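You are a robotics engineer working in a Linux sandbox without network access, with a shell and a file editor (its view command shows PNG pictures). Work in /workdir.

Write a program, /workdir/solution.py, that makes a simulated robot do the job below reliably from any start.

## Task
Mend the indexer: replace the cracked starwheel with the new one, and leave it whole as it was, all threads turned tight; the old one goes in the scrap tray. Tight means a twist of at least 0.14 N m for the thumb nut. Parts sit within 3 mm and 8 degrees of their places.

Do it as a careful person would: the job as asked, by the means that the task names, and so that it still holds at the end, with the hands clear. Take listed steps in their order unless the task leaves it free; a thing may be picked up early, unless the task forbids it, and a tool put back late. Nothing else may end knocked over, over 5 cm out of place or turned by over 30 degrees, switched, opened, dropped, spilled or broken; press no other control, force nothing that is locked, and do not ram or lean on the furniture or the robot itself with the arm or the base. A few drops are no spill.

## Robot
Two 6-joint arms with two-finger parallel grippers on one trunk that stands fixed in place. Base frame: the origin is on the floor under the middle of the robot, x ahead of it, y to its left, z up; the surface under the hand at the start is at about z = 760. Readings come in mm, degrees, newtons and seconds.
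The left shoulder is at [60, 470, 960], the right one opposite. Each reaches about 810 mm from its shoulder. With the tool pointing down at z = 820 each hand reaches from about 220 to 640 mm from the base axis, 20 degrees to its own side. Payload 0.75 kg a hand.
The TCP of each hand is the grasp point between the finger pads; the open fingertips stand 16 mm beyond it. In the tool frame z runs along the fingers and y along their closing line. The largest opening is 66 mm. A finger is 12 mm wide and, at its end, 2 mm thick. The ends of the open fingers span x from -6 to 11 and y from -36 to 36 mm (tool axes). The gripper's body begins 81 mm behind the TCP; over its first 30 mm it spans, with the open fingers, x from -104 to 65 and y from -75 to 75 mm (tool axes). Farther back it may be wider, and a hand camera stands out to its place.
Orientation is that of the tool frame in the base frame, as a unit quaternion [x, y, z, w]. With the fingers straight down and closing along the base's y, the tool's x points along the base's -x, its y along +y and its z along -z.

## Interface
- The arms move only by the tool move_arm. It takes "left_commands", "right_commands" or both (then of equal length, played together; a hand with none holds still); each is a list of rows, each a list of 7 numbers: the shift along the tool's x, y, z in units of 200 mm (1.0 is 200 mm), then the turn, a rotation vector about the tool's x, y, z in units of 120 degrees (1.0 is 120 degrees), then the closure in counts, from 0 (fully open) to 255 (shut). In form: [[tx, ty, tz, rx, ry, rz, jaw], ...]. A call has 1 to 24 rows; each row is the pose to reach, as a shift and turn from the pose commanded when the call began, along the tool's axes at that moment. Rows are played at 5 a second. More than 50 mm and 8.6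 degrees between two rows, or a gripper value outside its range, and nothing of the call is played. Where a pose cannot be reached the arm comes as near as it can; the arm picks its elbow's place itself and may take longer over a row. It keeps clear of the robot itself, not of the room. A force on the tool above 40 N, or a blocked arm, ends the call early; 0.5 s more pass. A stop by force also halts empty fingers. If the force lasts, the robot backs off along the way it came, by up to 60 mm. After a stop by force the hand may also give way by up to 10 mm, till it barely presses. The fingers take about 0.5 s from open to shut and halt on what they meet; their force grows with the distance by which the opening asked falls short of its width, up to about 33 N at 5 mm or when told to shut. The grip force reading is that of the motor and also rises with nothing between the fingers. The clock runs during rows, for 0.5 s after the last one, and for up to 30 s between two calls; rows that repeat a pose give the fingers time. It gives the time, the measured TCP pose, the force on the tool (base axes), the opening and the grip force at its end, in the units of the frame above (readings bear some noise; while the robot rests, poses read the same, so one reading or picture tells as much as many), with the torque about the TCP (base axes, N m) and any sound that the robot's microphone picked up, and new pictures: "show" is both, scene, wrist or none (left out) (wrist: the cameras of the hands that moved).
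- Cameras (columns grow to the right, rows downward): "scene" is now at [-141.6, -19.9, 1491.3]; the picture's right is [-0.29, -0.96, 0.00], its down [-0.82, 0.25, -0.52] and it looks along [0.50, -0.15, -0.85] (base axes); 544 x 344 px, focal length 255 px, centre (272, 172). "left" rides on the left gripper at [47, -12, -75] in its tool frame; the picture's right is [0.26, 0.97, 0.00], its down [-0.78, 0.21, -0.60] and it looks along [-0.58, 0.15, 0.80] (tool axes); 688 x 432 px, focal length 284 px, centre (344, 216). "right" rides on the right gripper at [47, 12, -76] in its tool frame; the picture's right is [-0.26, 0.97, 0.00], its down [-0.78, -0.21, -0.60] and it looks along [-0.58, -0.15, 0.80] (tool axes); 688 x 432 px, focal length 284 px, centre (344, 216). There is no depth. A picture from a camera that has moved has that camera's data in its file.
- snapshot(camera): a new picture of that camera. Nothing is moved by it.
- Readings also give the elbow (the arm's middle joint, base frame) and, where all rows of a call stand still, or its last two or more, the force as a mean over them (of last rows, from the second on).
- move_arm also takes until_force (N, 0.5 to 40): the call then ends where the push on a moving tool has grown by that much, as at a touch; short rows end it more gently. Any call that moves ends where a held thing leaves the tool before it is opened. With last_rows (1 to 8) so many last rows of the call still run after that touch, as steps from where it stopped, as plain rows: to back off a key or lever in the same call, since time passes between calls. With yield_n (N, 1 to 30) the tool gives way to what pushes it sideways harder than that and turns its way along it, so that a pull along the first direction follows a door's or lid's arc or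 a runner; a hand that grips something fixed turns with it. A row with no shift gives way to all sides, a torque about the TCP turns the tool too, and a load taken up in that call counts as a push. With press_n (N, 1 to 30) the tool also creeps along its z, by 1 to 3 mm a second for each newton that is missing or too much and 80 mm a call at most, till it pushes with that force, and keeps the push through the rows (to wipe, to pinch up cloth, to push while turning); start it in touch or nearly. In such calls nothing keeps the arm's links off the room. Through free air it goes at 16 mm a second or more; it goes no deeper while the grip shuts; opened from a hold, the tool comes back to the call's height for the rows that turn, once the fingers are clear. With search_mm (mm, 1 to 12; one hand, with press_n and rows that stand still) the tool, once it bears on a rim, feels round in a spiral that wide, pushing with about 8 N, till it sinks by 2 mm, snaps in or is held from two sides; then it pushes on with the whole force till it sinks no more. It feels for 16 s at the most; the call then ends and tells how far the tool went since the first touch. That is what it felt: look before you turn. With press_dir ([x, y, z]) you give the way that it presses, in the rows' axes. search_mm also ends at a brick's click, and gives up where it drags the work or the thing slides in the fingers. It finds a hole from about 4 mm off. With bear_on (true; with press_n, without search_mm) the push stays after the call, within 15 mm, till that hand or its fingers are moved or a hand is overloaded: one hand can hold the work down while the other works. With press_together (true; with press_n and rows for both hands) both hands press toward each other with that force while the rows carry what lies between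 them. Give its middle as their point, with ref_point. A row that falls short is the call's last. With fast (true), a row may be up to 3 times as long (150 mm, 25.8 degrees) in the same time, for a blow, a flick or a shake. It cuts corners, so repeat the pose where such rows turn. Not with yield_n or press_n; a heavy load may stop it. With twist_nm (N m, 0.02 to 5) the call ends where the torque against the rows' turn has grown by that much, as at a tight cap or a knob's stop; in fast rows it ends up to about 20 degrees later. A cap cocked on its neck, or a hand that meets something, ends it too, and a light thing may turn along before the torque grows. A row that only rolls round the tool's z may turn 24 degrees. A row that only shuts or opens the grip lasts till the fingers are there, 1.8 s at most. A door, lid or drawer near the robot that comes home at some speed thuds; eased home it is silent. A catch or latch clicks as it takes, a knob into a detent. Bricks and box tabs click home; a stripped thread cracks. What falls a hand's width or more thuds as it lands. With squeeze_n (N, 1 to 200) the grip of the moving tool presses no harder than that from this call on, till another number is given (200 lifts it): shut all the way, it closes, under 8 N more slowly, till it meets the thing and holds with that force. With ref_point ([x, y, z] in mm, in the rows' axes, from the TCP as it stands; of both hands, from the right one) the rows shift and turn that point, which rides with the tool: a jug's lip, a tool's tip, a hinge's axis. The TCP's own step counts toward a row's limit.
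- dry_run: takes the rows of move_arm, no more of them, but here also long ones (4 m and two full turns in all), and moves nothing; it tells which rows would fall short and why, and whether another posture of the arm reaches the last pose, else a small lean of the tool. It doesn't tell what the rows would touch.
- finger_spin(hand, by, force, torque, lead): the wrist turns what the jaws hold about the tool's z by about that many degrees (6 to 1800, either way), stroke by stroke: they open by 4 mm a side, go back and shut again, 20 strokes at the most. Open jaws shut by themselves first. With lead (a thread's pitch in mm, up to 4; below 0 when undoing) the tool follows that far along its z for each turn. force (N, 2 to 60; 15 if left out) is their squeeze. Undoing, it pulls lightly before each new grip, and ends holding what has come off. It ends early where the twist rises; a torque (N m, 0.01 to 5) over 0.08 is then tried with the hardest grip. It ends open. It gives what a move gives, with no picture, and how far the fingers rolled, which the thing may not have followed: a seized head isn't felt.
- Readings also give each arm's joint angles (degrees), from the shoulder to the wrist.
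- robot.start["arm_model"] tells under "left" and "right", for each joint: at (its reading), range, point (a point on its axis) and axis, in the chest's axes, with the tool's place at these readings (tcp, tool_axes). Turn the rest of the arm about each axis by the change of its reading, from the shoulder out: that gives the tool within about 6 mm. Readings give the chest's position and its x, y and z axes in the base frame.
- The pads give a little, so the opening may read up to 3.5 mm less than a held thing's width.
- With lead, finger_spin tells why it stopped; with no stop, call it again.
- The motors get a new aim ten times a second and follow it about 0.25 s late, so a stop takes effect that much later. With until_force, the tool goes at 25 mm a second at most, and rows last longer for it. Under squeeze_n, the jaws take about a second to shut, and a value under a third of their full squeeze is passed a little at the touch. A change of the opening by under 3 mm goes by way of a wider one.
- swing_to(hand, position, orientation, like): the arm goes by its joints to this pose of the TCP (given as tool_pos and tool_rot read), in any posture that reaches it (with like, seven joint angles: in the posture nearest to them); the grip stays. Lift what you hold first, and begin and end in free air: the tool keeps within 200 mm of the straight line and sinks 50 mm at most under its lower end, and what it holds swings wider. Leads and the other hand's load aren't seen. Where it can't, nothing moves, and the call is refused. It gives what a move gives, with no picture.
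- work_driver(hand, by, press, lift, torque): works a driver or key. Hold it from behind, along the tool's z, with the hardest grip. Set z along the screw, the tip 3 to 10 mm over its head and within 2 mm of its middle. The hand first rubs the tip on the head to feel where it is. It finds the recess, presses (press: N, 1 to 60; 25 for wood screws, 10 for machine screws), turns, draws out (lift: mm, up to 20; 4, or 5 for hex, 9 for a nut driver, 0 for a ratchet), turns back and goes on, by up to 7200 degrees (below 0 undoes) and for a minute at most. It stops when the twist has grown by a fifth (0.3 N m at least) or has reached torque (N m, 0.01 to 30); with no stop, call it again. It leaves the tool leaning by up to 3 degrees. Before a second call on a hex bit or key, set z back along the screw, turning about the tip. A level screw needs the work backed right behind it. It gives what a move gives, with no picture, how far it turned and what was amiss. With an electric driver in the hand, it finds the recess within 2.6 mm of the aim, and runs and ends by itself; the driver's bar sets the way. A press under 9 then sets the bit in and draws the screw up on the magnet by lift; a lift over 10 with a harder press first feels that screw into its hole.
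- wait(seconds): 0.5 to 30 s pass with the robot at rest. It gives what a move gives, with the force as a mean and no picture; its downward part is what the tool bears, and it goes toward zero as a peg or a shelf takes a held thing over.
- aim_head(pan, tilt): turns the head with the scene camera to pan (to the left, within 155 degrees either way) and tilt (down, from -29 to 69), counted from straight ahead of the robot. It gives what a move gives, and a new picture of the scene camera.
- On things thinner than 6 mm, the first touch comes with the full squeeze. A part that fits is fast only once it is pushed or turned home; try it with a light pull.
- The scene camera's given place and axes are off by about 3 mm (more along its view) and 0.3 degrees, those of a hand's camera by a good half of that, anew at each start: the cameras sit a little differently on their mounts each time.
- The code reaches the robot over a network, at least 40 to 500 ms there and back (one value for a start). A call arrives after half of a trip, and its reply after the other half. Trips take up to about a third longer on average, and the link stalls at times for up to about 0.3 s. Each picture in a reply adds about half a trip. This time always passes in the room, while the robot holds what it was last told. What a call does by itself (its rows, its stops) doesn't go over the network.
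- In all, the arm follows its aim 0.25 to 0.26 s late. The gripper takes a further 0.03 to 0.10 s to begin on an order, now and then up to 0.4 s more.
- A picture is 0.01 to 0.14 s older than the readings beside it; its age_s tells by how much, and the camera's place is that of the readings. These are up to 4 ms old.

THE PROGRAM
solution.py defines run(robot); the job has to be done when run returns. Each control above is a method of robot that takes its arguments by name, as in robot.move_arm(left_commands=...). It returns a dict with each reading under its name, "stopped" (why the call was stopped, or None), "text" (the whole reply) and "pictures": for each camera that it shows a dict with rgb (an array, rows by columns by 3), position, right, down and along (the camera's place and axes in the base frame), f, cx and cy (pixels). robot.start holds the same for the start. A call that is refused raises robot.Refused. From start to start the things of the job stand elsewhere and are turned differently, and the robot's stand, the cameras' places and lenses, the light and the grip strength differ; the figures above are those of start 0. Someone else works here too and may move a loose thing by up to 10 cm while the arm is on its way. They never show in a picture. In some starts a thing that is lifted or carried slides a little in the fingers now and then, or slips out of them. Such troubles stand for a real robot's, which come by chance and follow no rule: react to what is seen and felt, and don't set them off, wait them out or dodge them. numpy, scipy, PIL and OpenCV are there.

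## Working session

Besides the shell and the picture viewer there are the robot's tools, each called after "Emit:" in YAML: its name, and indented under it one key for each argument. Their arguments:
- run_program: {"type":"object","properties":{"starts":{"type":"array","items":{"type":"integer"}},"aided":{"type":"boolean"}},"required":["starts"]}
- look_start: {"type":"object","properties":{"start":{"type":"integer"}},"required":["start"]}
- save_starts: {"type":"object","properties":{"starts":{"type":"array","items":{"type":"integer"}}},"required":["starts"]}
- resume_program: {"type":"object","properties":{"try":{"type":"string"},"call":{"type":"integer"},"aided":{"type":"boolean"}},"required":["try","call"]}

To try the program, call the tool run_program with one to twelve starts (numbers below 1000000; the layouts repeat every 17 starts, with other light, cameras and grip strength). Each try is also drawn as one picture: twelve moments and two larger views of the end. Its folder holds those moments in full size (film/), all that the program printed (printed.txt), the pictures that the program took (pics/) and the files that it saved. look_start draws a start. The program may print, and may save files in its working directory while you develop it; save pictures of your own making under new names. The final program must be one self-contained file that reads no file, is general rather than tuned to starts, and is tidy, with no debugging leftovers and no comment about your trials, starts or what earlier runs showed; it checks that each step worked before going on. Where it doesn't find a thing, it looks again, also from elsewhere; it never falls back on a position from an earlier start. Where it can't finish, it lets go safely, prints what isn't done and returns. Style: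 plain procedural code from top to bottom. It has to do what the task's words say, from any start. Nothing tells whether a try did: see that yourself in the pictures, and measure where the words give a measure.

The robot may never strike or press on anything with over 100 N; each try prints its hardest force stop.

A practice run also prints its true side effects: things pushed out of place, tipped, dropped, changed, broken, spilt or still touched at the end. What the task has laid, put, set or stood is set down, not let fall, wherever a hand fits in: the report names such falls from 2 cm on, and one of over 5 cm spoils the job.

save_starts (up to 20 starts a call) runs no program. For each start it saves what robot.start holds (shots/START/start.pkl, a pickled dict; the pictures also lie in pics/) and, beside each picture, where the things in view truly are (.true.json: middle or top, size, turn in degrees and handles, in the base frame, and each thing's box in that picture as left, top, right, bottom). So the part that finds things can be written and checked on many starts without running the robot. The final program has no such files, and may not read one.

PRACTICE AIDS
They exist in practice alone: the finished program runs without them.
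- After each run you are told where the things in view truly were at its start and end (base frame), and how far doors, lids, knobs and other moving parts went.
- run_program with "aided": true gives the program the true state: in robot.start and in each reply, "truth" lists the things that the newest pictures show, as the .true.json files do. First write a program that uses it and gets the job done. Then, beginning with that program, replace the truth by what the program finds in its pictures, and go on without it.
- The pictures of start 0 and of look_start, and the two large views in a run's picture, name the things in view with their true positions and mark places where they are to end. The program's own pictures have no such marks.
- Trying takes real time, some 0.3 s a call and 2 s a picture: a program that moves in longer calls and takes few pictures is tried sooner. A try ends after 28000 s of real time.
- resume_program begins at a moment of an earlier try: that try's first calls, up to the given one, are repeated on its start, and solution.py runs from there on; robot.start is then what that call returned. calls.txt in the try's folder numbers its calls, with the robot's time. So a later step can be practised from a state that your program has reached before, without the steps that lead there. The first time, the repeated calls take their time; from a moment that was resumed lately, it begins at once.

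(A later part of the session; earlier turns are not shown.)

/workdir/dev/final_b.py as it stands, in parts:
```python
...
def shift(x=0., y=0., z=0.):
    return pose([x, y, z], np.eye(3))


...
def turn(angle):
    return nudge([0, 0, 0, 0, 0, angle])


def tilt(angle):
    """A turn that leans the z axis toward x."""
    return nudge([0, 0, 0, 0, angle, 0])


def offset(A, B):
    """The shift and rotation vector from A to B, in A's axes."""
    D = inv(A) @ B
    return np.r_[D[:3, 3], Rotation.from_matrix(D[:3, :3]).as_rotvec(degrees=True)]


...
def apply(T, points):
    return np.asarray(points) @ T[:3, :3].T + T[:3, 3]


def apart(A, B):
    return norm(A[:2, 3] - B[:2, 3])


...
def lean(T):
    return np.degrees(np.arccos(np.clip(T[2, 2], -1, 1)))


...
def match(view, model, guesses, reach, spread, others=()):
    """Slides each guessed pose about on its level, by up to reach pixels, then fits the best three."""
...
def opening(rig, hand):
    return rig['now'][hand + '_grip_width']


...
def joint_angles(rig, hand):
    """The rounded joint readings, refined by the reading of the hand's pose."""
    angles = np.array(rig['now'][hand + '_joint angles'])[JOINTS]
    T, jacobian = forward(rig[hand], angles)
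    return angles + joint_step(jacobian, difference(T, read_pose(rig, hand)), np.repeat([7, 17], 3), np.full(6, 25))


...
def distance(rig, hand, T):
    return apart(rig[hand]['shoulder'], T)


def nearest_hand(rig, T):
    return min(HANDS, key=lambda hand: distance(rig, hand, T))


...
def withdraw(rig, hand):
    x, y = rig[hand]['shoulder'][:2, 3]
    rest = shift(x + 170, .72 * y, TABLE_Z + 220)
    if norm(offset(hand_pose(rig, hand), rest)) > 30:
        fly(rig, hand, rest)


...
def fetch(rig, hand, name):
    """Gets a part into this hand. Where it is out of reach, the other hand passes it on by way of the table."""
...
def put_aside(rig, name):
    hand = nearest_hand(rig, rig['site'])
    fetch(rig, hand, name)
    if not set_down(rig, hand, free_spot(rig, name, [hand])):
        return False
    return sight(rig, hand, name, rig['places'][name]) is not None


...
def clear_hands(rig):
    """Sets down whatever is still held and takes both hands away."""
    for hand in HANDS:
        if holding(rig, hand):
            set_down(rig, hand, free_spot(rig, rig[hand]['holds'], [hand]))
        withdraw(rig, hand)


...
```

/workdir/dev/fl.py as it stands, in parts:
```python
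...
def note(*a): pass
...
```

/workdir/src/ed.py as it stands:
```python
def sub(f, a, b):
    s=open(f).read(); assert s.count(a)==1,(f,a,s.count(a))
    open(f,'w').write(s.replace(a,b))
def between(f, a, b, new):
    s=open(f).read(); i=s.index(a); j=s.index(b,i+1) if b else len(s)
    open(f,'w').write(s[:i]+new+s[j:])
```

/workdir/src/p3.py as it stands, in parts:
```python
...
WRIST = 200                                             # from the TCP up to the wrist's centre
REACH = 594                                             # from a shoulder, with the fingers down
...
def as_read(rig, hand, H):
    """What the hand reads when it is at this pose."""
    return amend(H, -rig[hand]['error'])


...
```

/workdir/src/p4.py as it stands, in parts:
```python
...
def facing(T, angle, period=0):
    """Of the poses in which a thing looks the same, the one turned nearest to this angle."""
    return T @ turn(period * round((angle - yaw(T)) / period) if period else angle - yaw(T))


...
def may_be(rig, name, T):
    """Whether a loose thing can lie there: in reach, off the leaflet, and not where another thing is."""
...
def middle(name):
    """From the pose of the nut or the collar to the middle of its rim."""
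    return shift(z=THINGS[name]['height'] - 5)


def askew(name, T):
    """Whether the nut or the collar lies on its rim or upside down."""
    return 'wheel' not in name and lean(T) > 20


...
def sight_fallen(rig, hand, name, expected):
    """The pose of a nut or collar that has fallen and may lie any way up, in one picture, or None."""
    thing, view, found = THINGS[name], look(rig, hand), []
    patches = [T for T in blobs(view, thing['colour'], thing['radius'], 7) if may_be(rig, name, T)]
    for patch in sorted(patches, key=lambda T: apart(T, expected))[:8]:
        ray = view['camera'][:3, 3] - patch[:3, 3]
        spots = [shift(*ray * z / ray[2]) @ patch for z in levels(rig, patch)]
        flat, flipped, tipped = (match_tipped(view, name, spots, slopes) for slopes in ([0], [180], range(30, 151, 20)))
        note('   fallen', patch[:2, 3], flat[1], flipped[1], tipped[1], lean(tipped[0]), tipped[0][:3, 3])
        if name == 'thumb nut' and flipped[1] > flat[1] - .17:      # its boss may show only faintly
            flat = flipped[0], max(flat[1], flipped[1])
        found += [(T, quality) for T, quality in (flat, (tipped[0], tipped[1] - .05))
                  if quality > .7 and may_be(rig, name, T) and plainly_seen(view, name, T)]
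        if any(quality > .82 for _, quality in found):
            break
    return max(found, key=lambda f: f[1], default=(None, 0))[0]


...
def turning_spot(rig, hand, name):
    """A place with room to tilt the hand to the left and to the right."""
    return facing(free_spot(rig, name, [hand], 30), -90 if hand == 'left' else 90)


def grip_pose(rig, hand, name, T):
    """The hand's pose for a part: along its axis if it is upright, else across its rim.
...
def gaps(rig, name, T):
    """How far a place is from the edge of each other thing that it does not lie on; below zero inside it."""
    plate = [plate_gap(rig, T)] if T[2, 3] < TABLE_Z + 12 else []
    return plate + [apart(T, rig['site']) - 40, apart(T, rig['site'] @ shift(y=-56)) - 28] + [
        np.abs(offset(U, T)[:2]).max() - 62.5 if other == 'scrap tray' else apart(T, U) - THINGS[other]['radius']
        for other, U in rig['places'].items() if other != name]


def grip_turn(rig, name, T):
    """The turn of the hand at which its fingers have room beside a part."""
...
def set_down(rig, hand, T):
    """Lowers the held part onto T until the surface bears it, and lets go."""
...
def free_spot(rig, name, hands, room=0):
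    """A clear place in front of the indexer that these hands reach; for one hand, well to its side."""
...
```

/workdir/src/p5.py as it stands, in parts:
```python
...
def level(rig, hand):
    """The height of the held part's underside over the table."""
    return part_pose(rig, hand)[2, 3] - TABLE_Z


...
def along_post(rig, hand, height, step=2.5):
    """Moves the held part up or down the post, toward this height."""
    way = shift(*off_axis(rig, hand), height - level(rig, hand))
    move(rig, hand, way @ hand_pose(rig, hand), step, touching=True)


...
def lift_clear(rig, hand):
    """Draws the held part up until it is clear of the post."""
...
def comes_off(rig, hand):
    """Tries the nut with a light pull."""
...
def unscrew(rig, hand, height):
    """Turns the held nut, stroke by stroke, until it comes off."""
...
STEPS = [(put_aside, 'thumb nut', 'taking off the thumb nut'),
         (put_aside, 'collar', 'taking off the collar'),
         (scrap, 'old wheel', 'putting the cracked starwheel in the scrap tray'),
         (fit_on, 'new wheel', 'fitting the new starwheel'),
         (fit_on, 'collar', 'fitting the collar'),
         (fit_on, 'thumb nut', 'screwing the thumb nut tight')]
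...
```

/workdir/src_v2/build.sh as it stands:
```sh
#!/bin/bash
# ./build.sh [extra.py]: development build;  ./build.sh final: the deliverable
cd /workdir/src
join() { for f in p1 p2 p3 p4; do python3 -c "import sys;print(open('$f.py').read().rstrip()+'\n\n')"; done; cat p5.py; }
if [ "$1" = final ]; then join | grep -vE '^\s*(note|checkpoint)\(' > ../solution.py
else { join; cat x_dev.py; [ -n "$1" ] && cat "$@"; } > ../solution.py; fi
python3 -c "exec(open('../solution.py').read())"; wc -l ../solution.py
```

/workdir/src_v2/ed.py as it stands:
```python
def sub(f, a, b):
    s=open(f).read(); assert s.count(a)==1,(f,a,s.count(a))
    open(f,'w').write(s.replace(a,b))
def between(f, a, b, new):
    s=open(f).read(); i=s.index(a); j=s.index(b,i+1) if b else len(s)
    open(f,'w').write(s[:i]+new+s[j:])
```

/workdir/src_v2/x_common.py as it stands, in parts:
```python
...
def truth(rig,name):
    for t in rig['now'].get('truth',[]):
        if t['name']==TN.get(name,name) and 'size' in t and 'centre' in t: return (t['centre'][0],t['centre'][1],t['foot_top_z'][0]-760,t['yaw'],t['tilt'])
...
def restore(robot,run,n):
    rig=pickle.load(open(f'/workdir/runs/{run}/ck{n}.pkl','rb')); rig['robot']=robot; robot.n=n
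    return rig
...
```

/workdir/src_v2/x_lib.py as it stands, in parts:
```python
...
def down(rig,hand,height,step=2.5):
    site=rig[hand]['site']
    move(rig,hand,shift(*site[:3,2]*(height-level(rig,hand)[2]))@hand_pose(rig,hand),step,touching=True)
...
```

Emit:
resume_program:
  try: "042_start323"
  call: 123
  aided: true

```text
start 323: the program ran to its end; ended at 187 s after 1 calls; force stops 0; side effects: geneva nut is still touched; picture: runs/047_start323/film.png
truly, at the start (base frame, mm): new starwheel middle [362.0, -214.0, 770.0], turned 16.0 degrees; thrust collar middle [410.0, 12.0, 817.0], turned -90.0 degrees; thumb nut middle [410.0, 12.0, 831.0], turned -90.0 degrees; cracked starwheel middle [410.0, 12.0, 801.0], turned -90.0 degrees; scrap tray top [320.0, 170.0, 764.0], turned -90.0 degrees; scrap tray middle [320.0, 170.0, 771.0], turned -90.0 degrees; driver disc middle [412.0, -45.0, 794.0], turned to 0.0 degrees (shut 0.0, open 360.0); indexer leaflet middle [501.0, 325.0, 893.0], turned -90.0 degrees
truly, at the end (base frame, mm): new starwheel middle [362.0, -214.0, 770.0], turned 16.0 degrees; thrust collar middle [410.0, 12.0, 817.0], turned -90.0 degrees; thumb nut middle [411.0, 9.0, 843.0], turned -87.0 degrees; cracked starwheel middle [410.0, 12.0, 801.0], turned -90.0 degrees; scrap tray top [320.0, 170.0, 764.0], turned -90.0 degrees; driver disc middle [412.0, -45.0, 794.0], turned to 0.0 degrees (shut 0.0, open 360.0); scrap tray middle [320.0, 170.0, 771.0], turned -90.0 degrees; indexer leaflet middle [501.0, 325.0, 893.0], turned -90.0 degrees; model railcar middle [823.0, 32.0, 802.0], turned -93.0 degrees; rail car board middle [816.0, -99.0, 783.0], turned -90.0 degrees; model tram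 middle [818.0, -134.0, 798.0], turned -93.0 degrees; model carrier middle [671.0, 352.0, 805.0], turned -91.0 degrees
truly, parts that move: driver disc turns from 0 (shut) to 360 (open) degrees: 0 at the start, 0 to 0 on the way, 0 at the end
{'time': 187.0, 'left_tool_pos': [411.5, 9.5, 854.7], 'left_tool_rot': [-0.141, 0.99, 0.015, 0.011], 'left_contact_force': [-1.1, 0.3, 12.2], 'left_wrist_torque': [0.22, 0.12, 0.0], 'left_grip_width': 23.0, 'left_gripper_force': 33.0, 'stopped': None}
[([411.0, 10.0, 843.0], -87.0, 1)]
```

Emit:
resume_program:
  try: "042_start323"
  call: 124
  aided: true

```text
start 323: the program ran to its end; ended at 189 s after 1 calls; force stops 0; side effects: none; picture: runs/048_start323/film.png
truly, at the start (base frame, mm): new starwheel middle [362.0, -214.0, 770.0], turned 16.0 degrees; thrust collar middle [410.0, 12.0, 817.0], turned -90.0 degrees; thumb nut middle [410.0, 12.0, 831.0], turned -90.0 degrees; cracked starwheel middle [410.0, 12.0, 801.0], turned -90.0 degrees; scrap tray top [320.0, 170.0, 764.0], turned -90.0 degrees; scrap tray middle [320.0, 170.0, 771.0], turned -90.0 degrees; driver disc middle [412.0, -45.0, 794.0], turned to 0.0 degrees (shut 0.0, open 360.0); indexer leaflet middle [501.0, 325.0, 893.0], turned -90.0 degrees
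truly, at the end (base frame, mm): new starwheel middle [362.0, -214.0, 770.0], turned 16.0 degrees; thrust collar middle [410.0, 12.0, 817.0], turned -90.0 degrees; thumb nut middle [428.0, -2.0, 833.0], turned 149.0 degrees; cracked starwheel middle [410.0, 12.0, 801.0], turned -90.0 degrees; scrap tray top [320.0, 170.0, 764.0], turned -90.0 degrees; driver disc middle [412.0, -45.0, 794.0], turned to 0.0 degrees (shut 0.0, open 360.0); scrap tray middle [320.0, 170.0, 771.0], turned -90.0 degrees; indexer leaflet middle [501.0, 325.0, 893.0], turned -90.0 degrees; model railcar middle [823.0, 32.0, 802.0], turned -93.0 degrees; rail car board middle [816.0, -99.0, 783.0], turned -90.0 degrees; model carrier middle [671.0, 352.0, 805.0], turned -91.0 degrees; model tram middle [818.0, -134.0, 798.0], turned -93.0 degrees
truly, parts that move: driver disc turns from 0 (shut) to 360 (open) degrees: 0 at the start, 0 to 0 on the way, 0 at the end
{'time': 188.4, 'left_tool_pos': [411.4, 9.7, 847.0], 'left_tool_rot': [-0.141, 0.99, 0.016, 0.011], 'left_contact_force': [1.1, -2.1, 3.5], 'left_wrist_torque': [0.02, 0.08, -0.07], 'left_grip_width': 38.1, 'left_gripper_force': 0.0, 'stopped': None}
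[([425.0, 0.0, 834.0], 161.0, 91)]
```

```bash
cd /workdir; python3 - <<'E'
import glob,re,collections
import numpy as np
rows=[]
for f in sorted(glob.glob('runs/*/notes.txt')):
    seq=[]
    for l in open(f):
        m=re.match(r'(\d+) pull (\d+) (-?[\d.]+) \[(.*?)\]',l)
        if m: seq.append((int(m[1]),int(m[2]),float(m[3]),[float(x) for x in m[4].split(',')][2]))
    if seq: rows.append((f.split('/')[1],seq))
first_stuck=[];free=[];odd=[]
for r,seq in rows:
    i=0
    while i<len(seq):
        if i+1<len(seq) and seq[i+1][1]==14 and seq[i][1]==8:
            (free if seq[i+1][2]>=9 else odd).append((r,seq[i][2],seq[i][3],seq[i+1][2],seq[i+1][3])); i+=2
        else: first_stuck.append((r,seq[i][2],seq[i][3])); i+=1
print(len(first_stuck),'stuck: rise',np.percentile([x[1] for x in first_stuck],[0,5,50,95,100]),'fz',np.percentile([x[2] for x in first_stuck],[0,5,50,95,100]))
print(sorted(first_stuck,key=lambda x:-x[1])[:8])
print(sorted(first_stuck,key=lambda x:-x[2])[:8])
print(len(free),'free: rise1',np.percentile([x[1] for x in free],[0,5,50,95,100]),'rise2',np.percentile([x[3] for x in free],[0,5,50,95,100]),'fz1',np.percentile([x[2] for x in free],[0,5,50,95,100]),'fz2',np.percentile([x[4] for x in free],[0,5,50,95,100]))
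print(sorted(free,key=lambda x:x[1])[:8])
print('odd',odd)
E
sed -n 50,135p src/p5.py
```

```text
42 stuck: rise [0.   0.   0.2  0.4  2.81] fz [-20.1   -18.595 -13.65   -5.28   -0.7  ]
[('022_start105', 2.81, -6.9), ('022_start102', 1.4, -0.7), ('022_start108', 0.4, -16.3), ('036_start304', 0.4, -20.1), ('021_start23', 0.3, -18.5), ('021_start26', 0.3, -18.8), ('022_start100', 0.3, -12.1), ('022_start103', 0.3, -10.9)]
[('022_start102', 1.4, -0.7), ('022_start102', 0.2, -3.1), ('022_start106', 0.0, -5.2), ('022_start106', 0.11, -6.8), ('022_start105', 2.81, -6.9), ('036_start309', 0.1, -8.6), ('022_start107', 0.2, -9.1), ('036_start301', 0.1, -10.1)]
33 free: rise1 [ 3.4    4.3    6.9    8.746 12.5  ] rise2 [ 9.3  10.14 12.12 16.12 18.8 ] fz1 [-5.4  -5.04 -3.4  -1.14 -0.8 ] fz2 [-4.4  -4.34 -3.   -0.18  0.9 ]
[('022_start109', 3.4, -5.4, 10.71, -4.1), ('022_start103', 4.3, -5.1, 10.72, -3.8), ('036_start311', 4.3, -4.3, 9.3, -4.2), ('021_start19', 4.31, -5.0, 12.0, -4.0), ('021_start22', 4.6, -4.2, 11.1, -3.3), ('025_start209', 4.6, -4.4, 11.21, -4.4), ('025_start208', 4.8, -2.5, 13.3, 0.3), ('022_start102', 5.0, -4.2, 10.31, -1.0)]
odd []
            wiggle(rig, hand, radius, swing)
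        else:
            along_post(rig, hand, ledge - 5.5)
        if not holding(rig, hand) or past(rig, hand, ledge):
            return holding(rig, hand)
    return False


def lift_clear(rig, hand):
    """Draws the held part up until it is clear of the post."""
    for _ in range(10):
        if not holding(rig, hand) or level(rig, hand) > STUD_TOP + 6:
            break
        along_post(rig, hand, min(level(rig, hand) + 18, STUD_TOP + 14), 5)
        note('lift', offset(rig['site'], part_pose(rig, hand)), rig['now'][hand + '_contact_force'], truth(rig, rig[hand]['holds']))
    else:
        name = rig[hand]['holds']
        let_go(rig, hand)
        raise RuntimeError(f'the {name} is stuck on the post')
    if holding(rig, hand):
        track(rig, hand)
    return holding(rig, hand)


def grasp_on_post(rig, hand, name, height, angle):
    """Takes hold of a part that sits on the post at this height."""
    thing = THINGS[name]
    set_jaws(rig, hand, thing['width'] + 15)
    settle(rig, hand, rig['site'] @ shift(z=height + thing['grip'] + 14) @ turn(angle), 2, 10)
    track(rig, hand)
    return grasp(rig, hand, name, rig['site'] @ shift(z=height) @ turn(angle))


def grip_anew(rig, hand, height, angle):
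    """Opens round the nut, turns back to this angle and shuts again."""
    set_jaws(rig, hand, THINGS['thumb nut']['width'] + 15)
    rig[hand]['holds'] = None
    roll(rig, hand, angle - hand_turn(rig, hand))
    if grasp(rig, hand, 'thumb nut', rig['site'] @ shift(z=height) @ turn(angle)):
        return True
    return any(grasp_on_post(rig, hand, 'thumb nut', height, angle) for _ in range(2))


def comes_off(rig, hand):
    """Tries the nut with a light pull."""
    start = level(rig, hand)
    for rise in (8, 14):
        along_post(rig, hand, start + rise, 4)
        note('pull', rise, level(rig, hand) - start, rig['now'][hand + '_contact_force'], truth(rig, 'thumb nut'))
        if level(rig, hand) < start + rise - 5:
            along_post(rig, hand, start)
            return False
    return True


def unscrew(rig, hand, height):
    """Turns the held nut, stroke by stroke, until it comes off."""
    for stroke in range(36):
        roll(rig, hand, STROKE[1] - STROKE[0], 20 if stroke else 8)
        height = min(height + 1 / 3, NUT_LOOSE)
        note('undo', stroke, opening(rig, hand), rig['now'][hand + '_wrist_torque'], truth(rig, 'thumb nut'))
        if height > NUT_LOOSE - .5 and comes_off(rig, hand):
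            return True
        if not grip_anew(rig, hand, height, STROKE[0]):
            break
    let_go(rig, hand)
    return False


def take_from_post(rig, hand, name, T):
    """Takes the topmost part off the post."""
    _, _, height, _, _, angle = offset(rig['site'], T)
    if name in rig['on_post']:
        height = THINGS[name]['seat'] if abs(height - THINGS[name]['seat']) < 2.5 else height
    if not grasp_on_post(rig, hand, name, height, STROKE[0] if name == 'thumb nut' else angle):
        return False
    if name == 'thumb nut' and not unscrew(rig, hand, height):
        return False
    rig['on_post'] = [other for other in rig['on_post'] if other != name]
    rig['places'][name] = rig['site']
    return lift_clear(rig, hand)


def slide_on(rig, hand):
    """Puts the held part over the post and lowers it as far as it goes."""
    arm, name = rig[hand], rig[hand]['holds']
```

```bash
cd /workdir; cat src/x8.py; echo -----; ls src dev; echo ----; cat dev/ev.py; ls runs/043_start323 | tr '\n' ' '; grep CHECK runs/043_start323/notes.txt; ls shots | tr '\n' ' '; grep -n "grip_turn\|drawn_in\|REACH" src/p*.py
```

```text
import json
CFG=dict(run='025_start209',n=263,count=14,seed=1,wild=.5)
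try: CFG.update(json.load(open('/workdir/dev/cfg.json')))
except FileNotFoundError: pass
play0=play; HOOK=[None]
def play(rig,hand,aims,**o):
    if HOOK[0] is None: return play0(rig,hand,aims,**o)
    arm=rig[hand]; i=int(HOOK[0]*len(aims)); HOOK[0]=None
    start=forward(arm,arm['aim'])[0]@FLIP; aims=aims[:i+3]; aims=aims+aims[-1:]*(i+3-len(aims))
    rows=[[*(offset(start,forward(arm,a)[0]@FLIP)/ROW_UNITS).tolist(),110 if i<=k else 255] for k,a in enumerate(aims)]
    r=call(rig,'move_arm',**{hand+'_commands':rows}); arm['aim']=joint_angles(rig,hand) if r['stopped'] else aims[-1]
    call(rig,'wait',seconds=1.5); arm['jaw']=110
    return False
def main(robot):
    rig=restore(robot,CFG['run'],CFG['n']); rig.setdefault('fallen',set()); rng=np.random.default_rng(CFG['seed'])
    name=CFG.get('name','thumb nut'); h=nearest_hand(rig,rig['site'])
    for k in range(CFG['count']):
        n0=robot.n
        try: fetch(rig,h,name)
        except RuntimeError as e:
            print('FAILED',k,e,robot.n); return
        if k: print('   recovered in',robot.n-n0,'calls; tilt now',truth(rig,name)[4:],flush=True)
        T=on_table(part_pose(rig,h)); arm=rig[h]
        if rng.random()<CFG['wild']:
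            S=facing(free_spot(rig,name,[h],20),0)
            carry(rig,h,S@shift(x=30),70)
            move(rig,h,S@shift(x=35,z=90)@turn(rng.uniform(-40,40))@tilt(-rng.uniform(40,60)))
            HOOK[0]=0; move(rig,h,hand_pose(rig,h))
        else:
            S=facing(rig['site']@shift(-100,0),0) if apart(T,rig['site'])<80 else T
            carry(rig,h,S,89)
            if holding(rig,h):
                HOOK[0]=rng.uniform(0,.6); move(rig,h,rig['site']@shift(z=89)@inv(arm['hold']),20)
        HOOK[0]=None
        rig['places'][name]=on_table(part_pose(rig,h)); holding(rig,h)
        t=truth(rig,name)
        if t and t[2]<-50: print('FLOOR'); return
        print(k,'call',robot.n,'dropped at',offset(rig['site'],hand_pose(rig,h))[:3],'landed',(np.array(t[:2])-rig['site'][:2,3],t[2:]) if t else None,flush=True)
    fetch(rig,h,name); set_down(rig,h,free_spot(rig,name,[h])); clear_hands(rig)
-----
dev:
an1.py
an2.py
an3.py
an4.py
an5.py
an6.py
ba0.py
build_exp.sh
calfing.py
calgeo.py
cfg.json
col.py
ctl.py
e1.py
e2.py
e3.py
ev.py
final_a.py
final_b.py
fing.py
fits0.pkl
fl.py
four.png
h1.py
h2.py
ho.py
hue.py
jt.py
jt2.py
kin.py
last.png
last.py
m.png
mont.py
nutfit.py
nutfit2.py
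nutfit3.py
ov.py
plot.py
seq.png
seq.py
sm.py
spots.py
t1.py
t10.py
t11.py
t12.py
t13.py
t2.py
t3.py
t4.py
t5.py
t6.py
t7.py
t8.py
t9.py
trk.py
v1.py
v2.py
zoom.py

src:
build.sh
ed.py
p1.py
p2.py
p3.py
p4.py
p5.py
x1.py
x2.py
x3.py
x4.py
x5.py
x6.py
x7.py
x8.py
x9.py
x_common.py
x_dev.py
x_lib.py
----
import sys,pickle,glob,numpy as np
from scipy.spatial.transform import Rotation
N=('thumb nut','thrust collar','cracked starwheel','new starwheel','scrap tray')
def events(d):
    start,log=pickle.load(open(d+'/log.pkl','rb'))
    prev=start; last={}; out=[]; rel={}
    for i,(name,kw,r) in enumerate(log,1):
        if 'left_grip_width' not in r: 
            r={**prev,**r}
        T={t['name']:t for t in r.get('truth',[]) if 'centre' in t and t['name'] in N}
        for h in ('left','right'):
            a,b=prev[h+'_grip_width'],r[h+'_grip_width']
            if a>15 and b<12: out.append(f'{i} t={r["time"]:.0f} {h} grip {a}->{b}')
        for n,t in T.items():
            c=np.array(t['centre'])
            near=[h for h in ('left','right') if np.linalg.norm(np.array(r[h+'_tool_pos'])-c)<45 or np.linalg.norm(np.array(prev[h+'_tool_pos'])-c)<45]
            if n in last and not near and np.linalg.norm(c-last[n][0])>4 and not last[n][1]: out.append(f'{i} t={r["time"]:.0f} {n} moved {last[n][0]} -> {c} tilt {t["tilt"]}')
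            last[n]=(c,bool(near))
            if t['tilt']>4: 
                if rel.get(n,0)<=4: out.append(f'{i} {n} tilt {t["tilt"]} at {c}')
            rel[n]=t['tilt']
        if r.get('sound'): out.append(f'{i} sound {r["sound"]}')
        if r.get('stopped') and 'torque' not in r['stopped']: out.append(f'{i} stop {r["stopped"]}')
        prev=r
    return out
for d in sys.argv[1:]:
    try: e=events(d)
    except FileNotFoundError: continue
    if e: print(d); [print('   ',x) for x in e[:10]]
calls.txt ck129.pkl ck151.pkl ck178.pkl ck241.pkl ck265.pkl ck420.pkl film film.png log.pkl notes.txt pics printed.txt solution.py 129 CHECKPOINT taking off the thumb nut 129 195.40
151 CHECKPOINT taking off the collar 151 224.90
178 CHECKPOINT putting the cracked starwheel in the scrap tray 178 261.50
241 CHECKPOINT fitting the new starwheel 241 356.80
265 CHECKPOINT fitting the collar 265 390.50
420 CHECKPOINT screwing the thumb nut tight 420 635.70
0 1 10 11 12 13 14 15 16 17 18 19 2 20 21 22 23 24 25 26 27 28 29 3 30 31 32 33 34 35 36 4 5 6 7 8 9 src/p3.py:7:REACH = 594                                             # from a shoulder, with the fingers down
src/p3.py:183:    return distance(rig, hand, T) < REACH - 8 or hand == nearest_hand(rig, T)
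src/p3.py:186:def drawn_in(rig, hand, H):
src/p3.py:189:    limit = np.sqrt((REACH + 6) ** 2 - out[2] ** 2)
src/p3.py:197:        move(rig, hand, drawn_in(rig, hand, shift(z=TABLE_Z + 112 - H[2, 3]) @ H), 15)
src/p3.py:198:    move(rig, hand, drawn_in(rig, hand, goal))
src/p4.py:64:    if distance(rig, nearest_hand(rig, T), T) > REACH + 20 or x < -215 or x > -15 and y > 85:
src/p4.py:281:    move(rig, hand, drawn_in(rig, hand, shift(z=35) @ hand_pose(rig, hand)), 8)
src/p4.py:300:    return centre @ turn(grip_turn(rig, name, centre)) @ shift(z=13)
src/p4.py:324:def grip_turn(rig, name, T):
src/p4.py:338:        T = facing(T, grip_turn(rig, name, T), thing['period'])
src/p4.py:341:        settle(rig, hand, drawn_in(rig, hand, grip_pose(rig, hand, name, T) @ shift(z=height)), tolerance, 15)
src/p4.py:401:        too_far = max(distance(rig, hand, T) for hand in hands) - REACH + 15
```

```bash
cd /workdir/src; cp -r /workdir/src /workdir/dev/src_b; python3 - <<'E'
from ed import *
between('p5.py','def comes_off','def unscrew','''def comes_off(rig, hand):
    """Tries the nut with a light pull, and with a longer one if it gives. A nut that stays low is taken back down."""
    start = level(rig, hand)
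    for rise, least in ((8, 1), (14, 3)):
        along_post(rig, hand, start + rise, 4)
        note('pull', rise, level(rig, hand) - start, rig['now'][hand + '_contact_force'], truth(rig, 'thumb nut'))
        if level(rig, hand) < start + least:
            along_post(rig, hand, start)
            break
    return level(rig, hand) >= start + 3


''')
sub('p5.py','''    if name == 'thumb nut' and not unscrew(rig, hand, height):
        return False
    rig['on_post'] = [other for other in rig['on_post'] if other != name]
    rig['places'][name] = rig['site']
    return lift_clear(rig, hand)
''','''    rig['on_post'] = [other for other in rig['on_post'] if other != name]
    rig['places'][name] = rig['site']
    if name == 'thumb nut' and not unscrew(rig, hand, height):
        return False
    return lift_clear(rig, hand)
''')
between('p3.py','def drawn_in','def fly','''def overreach(rig, hand, H):
    """The way by which a pose lies beyond the arm's reach."""
    out = apply(as_read(rig, hand, H), [0, 0, WRIST]) - rig[hand]['shoulder'][:3, 3]
    limit = np.sqrt((REACH + 6) ** 2 - out[2] ** 2)
    return out[:2] * max(0, 1 - limit / norm(out[:2]))


def drawn_in(rig, hand, H):
    """The pose, drawn in toward the shoulder as far as the arm needs."""
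    return shift(*-overreach(rig, hand, H)) @ H


def leaning_in(rig, hand, H):
    """The pose, leaning about the line between the fingertips as far as the arm needs."""
    poses = [H @ shift(z=abs(a) / 8 - 12) @ tilt(a) @ shift(z=12) for a in sorted(range(-30, 31, 5), key=abs)]
    return min(poses, key=lambda P: norm(overreach(rig, hand, P)))


''')
E
sed -n 283,345p p4.py
```

```text
def turning_spot(rig, hand, name):
    """A place with room to tilt the hand to the left and to the right."""
    return facing(free_spot(rig, name, [hand], 30), -90 if hand == 'left' else 90)


def grip_pose(rig, hand, name, T):
    """The hand's pose for a part: along its axis if it is upright, else across its rim.

    An upside-down nut is first moved to the turning spot, and taken there at a slant."""
    if not askew(name, T):
        return T @ shift(z=THINGS[name]['grip'])
    centre, spot = shift(*(T @ middle(name))[:3, 3]), turning_spot(rig, hand, name)
    if lean(T) < 160:
        return facing(centre @ turn(yaw(T @ tilt(-90))), yaw(spot) / 4, 180) @ shift(3, 0, 11)
    if apart(T, spot) < 25:
        return facing(centre, yaw(spot)) @ tilt(30) @ shift(3, 0, 16)
    return centre @ turn(grip_turn(rig, name, centre)) @ shift(z=13)


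def grasp(rig, hand, name, T):
    """Lowers the open fingers round a part and shuts them. Backs off unless they have it."""
    if settle(rig, hand, grip_pose(rig, hand, name, T), 1, 5):
        set_jaws(rig, hand, 0)
        hold = inv(hand_pose(rig, hand)) @ T
        hold[1, 3] = 0
        rig[hand].update(holds=name, hold=hold)
        note('grasp', name, opening(rig, hand), hold)
    if not holding(rig, hand):
        let_go(rig, hand)
    return holding(rig, hand)


def gaps(rig, name, T):
    """How far a place is from the edge of each other thing that it does not lie on; below zero inside it."""
    plate = [plate_gap(rig, T)] if T[2, 3] < TABLE_Z + 12 else []
    return plate + [apart(T, rig['site']) - 40, apart(T, rig['site'] @ shift(y=-56)) - 28] + [
        np.abs(offset(U, T)[:2]).max() - 62.5 if other == 'scrap tray' else apart(T, U) - THINGS[other]['radius']
        for other, U in rig['places'].items() if other != name]


def grip_turn(rig, name, T):
    """The turn of the hand at which its fingers have room beside a part."""
    span = THINGS[name]['radius'] + 11

    def room(angle):
        return min(15, *(min(gaps(rig, name, shift(*T[:3, 3]) @ turn(angle) @ shift(y=y))) for y in (-span, span)))

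    return -30 if 'wheel' in name else max(sorted(range(-100, 80, 10), key=abs), key=room)


def pick(rig, hand, name, T):
    """Closes in on a loose part, making sure that it is still there, and takes it."""
    thing = THINGS[name]
    if not askew(name, T):
        T = facing(T, grip_turn(rig, name, T), thing['period'])
    set_jaws(rig, hand, thing['width'] + 18)
    for height, tolerance in ((50, 5), (17, 2)):
        settle(rig, hand, drawn_in(rig, hand, grip_pose(rig, hand, name, T) @ shift(z=height)), tolerance, 15)
        guesses = [shift(z=z) @ T @ turn(a) for z in (0, -5, 5) for a in turns(name)]
        T, quality = match(look(rig, hand), thing['model'], guesses, 14, leeway(name))
        note('closer', name, quality, T)
        if quality < .5:
```

```bash
cd /workdir/src; python3 - <<'E'
from ed import *
between('p4.py','def grip_pose','def grasp','''def grip_pose(rig, hand, name, T):
    """The hand's pose for a part: along its axis if it is upright, else across its rim.

    An upside-down nut is first moved to the turning spot, and taken there at a slant."""
    if not askew(name, T):
        H = T @ shift(z=THINGS[name]['grip'])
        return H if apart(T, rig['site']) < 10 else leaning_in(rig, hand, H)
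    centre, spot = shift(*(T @ middle(name))[:3, 3]), turning_spot(rig, hand, name)
    if lean(T) < 160:
        H = facing(centre @ turn(yaw(T @ tilt(-90))), yaw(spot) / 4, 180) @ shift(3, 0, 11)
    elif apart(T, spot) < 25:
        H = facing(centre, yaw(spot)) @ tilt(30) @ shift(3, 0, 16)
    else:
        H = centre @ turn(grip_turn(rig, hand, name, centre)) @ shift(z=13)
    return leaning_in(rig, hand, H)


''')
between('p4.py','def grip_turn','def pick','''def grip_turn(rig, hand, name, T):
    """The turn of the hand at which its fingers have room beside a part. Far out, it faces away from its shoulder."""
    span, (x, y) = THINGS[name]['radius'] + 11, T[:2, 3] - rig[hand]['shoulder'][:2, 3]

    def room(angle):
        return min(15, *(min(gaps(rig, name, shift(*T[:3, 3]) @ turn(angle) @ shift(y=s))) for s in (-span, span)))

    if distance(rig, hand, T) > REACH:
        return max(np.degrees(np.arctan2(y, x)) + [0, -15, 15, -30, 30, -45, 45], key=room)
    return -30 if 'wheel' in name else max(sorted(range(-100, 80, 10), key=abs), key=room)


''')
sub('p4.py','grip_turn(rig, name, T), thing','grip_turn(rig, hand, name, T), thing')
sub('p4.py','> REACH + 20 or','> REACH + 80 or')
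E
cat > x10.py <<'E'
def main(robot):
    rig=restore(robot,'043_start323',129); robot.n=149
    rig['now']={**rig['now'],**robot.start}
    rig['places']['thumb nut']=rig['site']; rig['fallen']={'thumb nut'}
    a=rig['left']; a['holds']=None; a['jaw']=round(255*(1-opening(rig,'left')/66))
    for h in HANDS: rig[h]['aim']=joint_angles(rig,h)
    print(opening(rig,'left'),rig['on_post'])
    print(any(put_aside(rig,'thumb nut') for _ in range(5)))
    clear_hands(rig)
E
./build.sh x10.py; cat ../dev/sm.py | head -30; grep -l "survey" ../dev/t*.py ../dev/v*.py
```

```text
1389 ../solution.py
import sys,re,pickle,numpy as np
for d in sys.argv[1:]:
    L=[l.split() for l in open(d+'/notes.txt') if l.strip() and l.split()[0].isdigit() and len(l.split())>1]
    def q(*key):
        out=[]
        for l in L:
            if tuple(l[1:1+len(key)])==key:
                out.append(float(next(x for x in l[1+len(key):] if re.fullmatch(r'-?\d+\.\d\d',x))))
        return out
    m=lambda *k:'%.2f/%d'%(min(q(*k),default=0),len(q(*k)))
    tight=[l for l in L if l[1]=='tighten']
    st,log=pickle.load(open(d+'/log.pkl','rb'))
    F=max(np.linalg.norm(r[h+'_contact_force']) for _,_,r in log for h in('left','right') if h+'_contact_force' in r)
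    cnt=lambda k:sum(l[1]==k for l in L)
    print(d.split('_')[-1],'surv',m('survey','indexer'),'idx',m('indexer'),'site',m('site'),'post',m('on','post'),'sight',m('sight'),'closer',m('closer'),'held',m('held'),'lev',cnt('level'),'aim',cnt('aim'),'undo',cnt('undo'),'do',cnt('do'),'tight',len(tight),tight[-1][2:4] if tight else '','F%.0f'%F)
```

Emit:
resume_program:
  try: "042_start323"
  call: 148
  aided: true

```text
start 323: the program ran to its end; ended at 268 s after 26 calls; force stops 0; side effects: none; picture: runs/049_start323/film.png
truly, at the start (base frame, mm): new starwheel middle [362.0, -214.0, 770.0], turned 16.0 degrees; thrust collar middle [410.0, 12.0, 817.0], turned -90.0 degrees; thumb nut middle [410.0, 12.0, 831.0], turned -90.0 degrees; cracked starwheel middle [410.0, 12.0, 801.0], turned -90.0 degrees; scrap tray top [320.0, 170.0, 764.0], turned -90.0 degrees; scrap tray middle [320.0, 170.0, 771.0], turned -90.0 degrees; driver disc middle [412.0, -45.0, 794.0], turned to 0.0 degrees (shut 0.0, open 360.0); indexer leaflet middle [501.0, 325.0, 893.0], turned -90.0 degrees
truly, at the end (base frame, mm): new starwheel middle [362.0, -214.0, 770.0], turned 16.0 degrees; thrust collar middle [410.0, 12.0, 817.0], turned -108.0 degrees; thumb nut middle [295.0, 65.0, 767.0], turned 65.0 degrees; cracked starwheel middle [410.0, 12.0, 801.0], turned -89.0 degrees; scrap tray top [320.0, 170.0, 764.0], turned -90.0 degrees; scrap tray middle [320.0, 170.0, 771.0], turned -90.0 degrees; indexer leaflet middle [501.0, 325.0, 893.0], turned -90.0 degrees; driver disc middle [412.0, -45.0, 794.0], turned to -0.0 degrees (shut 0.0, open 360.0)
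truly, parts that move: driver disc turns from 0 (shut) to 360 (open) degrees: 0 at the start, 0 to 0 on the way, -0 at the end
54.4 ['old wheel', 'collar']
True
```

```bash
cd /workdir; cut -c1-220 runs/049_start323/notes.txt
```

```text
151 site 0.85 [ 0.3  0.5 -0.2 -0.  -0.4  0.4] [ 0.3  0.9  2.4 -2.3  1.7  2.6]
151 on post thumb nut 0.14 [-0.   0.2 64.8 -0.  -0.  -6.8] (510.0, 26.0, 0.0, 23.0, 0)
153    fallen [414. -10.] 0.25 0.25 0.47 83.68 [388.9  -0.8 811.9]
153    fallen [388.  -4.] 0.44 0.32 0.47 110.90 [397.4 -10.5 775.7]
153    fallen [410.  44.] 0.32 0.26 0.40 89.68 [405.4  41.4 791.5]
153    fallen [436. -14.] 0.34 0.32 0.74 74.50 [429.8 -19.9 770.4]
153    fallen [438.  48.] 0.44 0.25 0.42 75.51 [427.2  32.2 788.6]
153    fallen [454.  -2.] 0.32 0.27 0.40 87.95 [440.7 -11.7 771.7]
153    fallen [456.  36.] 0.41 0.27 0.38 30.68 [460.4  39.3 764.7]
153    fallen [512.  26.] 0.86 0.64 0.76 47.27 [514.9  26.2 765.5]
153 located thumb nut 0.39 [513.4  27.1 755.6] (510.0, 26.0, 0.0, 23.0, 0)
156 closer thumb nut 0.95 [510.2  26.4 758.2   0.4   0.3 -41.9]
158 closer thumb nut 0.94 [510.1  26.1 759.3   0.4   0.5 -41.4]
161 grasp thumb nut 23.70 [ -1.2   0.  -19.6   0.1  10.   -0.3]
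162       move l [507.6  29.4 883.1] [  0.9  -2.  -14.    0.4   0.7   0. ] [-2.3, 1.9, 0.9] 23.70
163       move l [452.   38.  868.3] [ 1.6  0.2 11.2 -0.4 -0.4  0.2] [8.1, -10.0, -1.1] 23.70
170 put thumb nut 4 [297.6  63.2 760.    0.    0.   -0.3] (295.0, 65.0, 0.0, 65.0, 0)
171 sight thumb nut 0.93 [297.5  64.2 760.4   0.    0.    0.2] (295.0, 65.0, 0.0, 65.0, 0)
```

View /workdir/runs/049_start323/film.png

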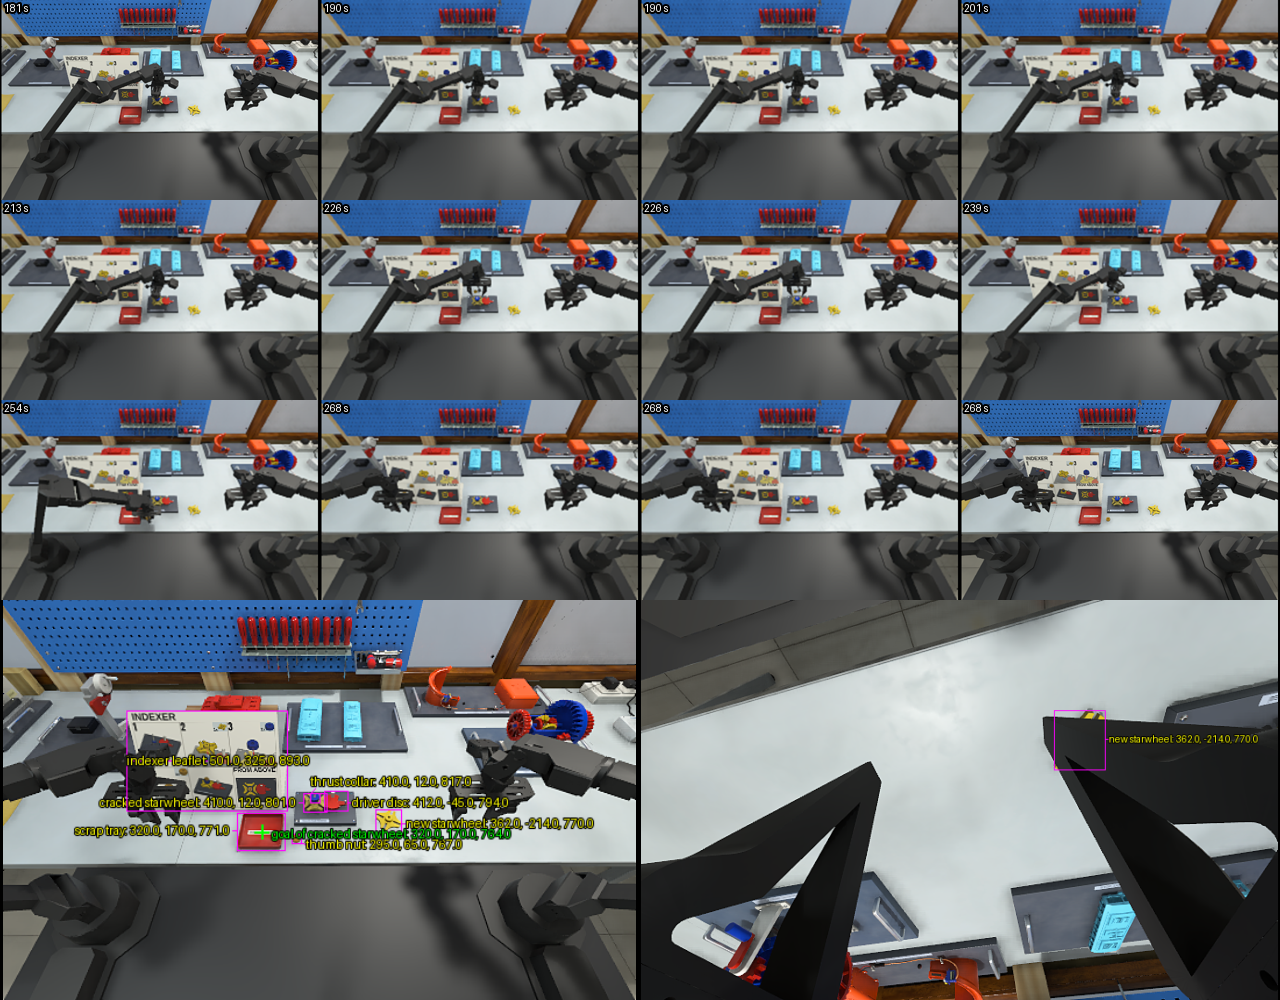

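```bash
cd /workdir/src; python3 - <<'E'
from ed import *
sub('p4.py','apart(T, expected))[:8]','apart(T, expected))[:12]')
E
cat > x11.py <<'E'
lean0=leaning_in
def put_far(rig,name,rng):
    global leaning_in
    R=THINGS[name]['radius']; last=rig['places'][name]
    spots=[]
    for _ in range(4000):
        T=shift(rng.uniform(300,620),rng.uniform(-330,250),TABLE_Z)
        d=distance(rig,nearest_hand(rig,T),T); x,y=offset(rig['site'],T)[:2]
        if 597<d<655 and may_be(rig,name,T) and min(gaps(rig,name,T))>R+18 and y<85-R-25 and T[0,3]<620-R: spots.append(T)
    if not spots: print('no far spot',name); return
    T=spots[0]; h=nearest_hand(rig,T)
    fetch(rig,h,name); set_down(rig,h,free_spot(rig,name,[h]))
    leaning_in=lambda rig,hand,H: H@shift(z=18/8-12)@tilt(-18)@shift(z=12)
    try: fetch(rig,h,name)
    finally: leaning_in=lean0
    v=T[:2,3]-rig[h]['shoulder'][:2,3]
    ok=set_down(rig,h,facing(T,np.degrees(np.arctan2(v[1],v[0]))+rng.uniform(-12,12)))
    note('FAR',name,h,distance(rig,h,T),T,ok,truth(rig,name))
    a=rng.uniform(0,6.28); rig['places'][name]=shift(60*np.cos(a),60*np.sin(a))@facing(T,0)
    if not may_be(rig,name,rig['places'][name]) or min(gaps(rig,name,rig['places'][name]))<0: rig['places'][name]=facing(T,0)
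    withdraw(rig,h)
def far_then(step):
    done=set()
    def f(rig,name):
        if name not in done:
            done.add(name); put_far(rig,name,np.random.default_rng(int(rig['now']['time']*10)))
        return step(rig,name)
    return f
STEPS[3:]=[(far_then(s),n,w) for s,n,w in STEPS[3:]]
E
./build.sh x11.py; cd ..; cat dev/t8.py | head -30; grep -ln "shots" dev/*.py
```

```text
1409 ../solution.py
exec(open('/workdir/dev/fl.py').read())
import itertools
rig=pickle.load(open('/workdir/runs/022_start106/ck288.pkl','rb'))
st=pickle.load(open('/workdir/runs/022_start106/log.pkl','rb'))[0]
x,y=np.mgrid[-130:131:5,-130:131:5]; P=np.c_[x.ravel(),y.ravel(),np.full(x.size,7.)]; r=np.hypot(P[:,0],P[:,1]); w=np.exp(-(r/80)**2/2)*(r<130); w/=w.sum()
ring=np.insert(arc(0,0,12.5)[::8],2,0,axis=1)
def cover(h,s,width=40):
    H=shift(s[0],s[1],125)@turn(s[2]); tool=H@FLIP; v=make_view(st['pictures'][h],tool@rig[h]['mount']); mask_fingers(v,tool,width)
    return np.mean([in_sight(v,project(v,P+d)) for d in ring],0)>.75
S=[(a,b,c) for a in (-50,-10,20,50,80) for b in (-60,-30,0,30,60) for c in (-55,0,55)]
C={h:{s:cover(h,s) for s in S} for h in HANDS}
i0=r.argmin()
for h in HANDS:
    c=C[h]; first=(-10,0,0)
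    print(h,'now',[round(float(w@np.any([cover(h,s) for s in [(-10,0,0),(-50,60,0),(-50,-60,0),(40,-40,0)][:k]],0)),2) for k in (1,2,3,4)])
best=[]
for a,b in itertools.combinations([s for s in S if C['left'][s][i0] and C['right'][s][i0]],2):
    best.append((min(w@(C[h][first]|C[h][a]|C[h][b]) for h in HANDS),a,b))
print(sorted(best)[::-1][:12])
for L in ([(-10,0,0),(20,30,55),(20,-30,-55)],[(-10,0,0),(0,0,55),(0,0,-55)],[(-10,0,0),(0,0,55),(0,0,-55),(70,0,0)]):
  for wd in (40,60): print(L,wd,[round(float(w@np.any([cover(h,s,wd) for s in L],0)),2) for h in HANDS])
dev/an1.py
dev/an2.py
dev/an3.py
dev/calfing.py
dev/calgeo.py
dev/col.py
dev/e3.py
dev/fing.py
dev/ov.py
dev/spots.py
dev/t2.py
```

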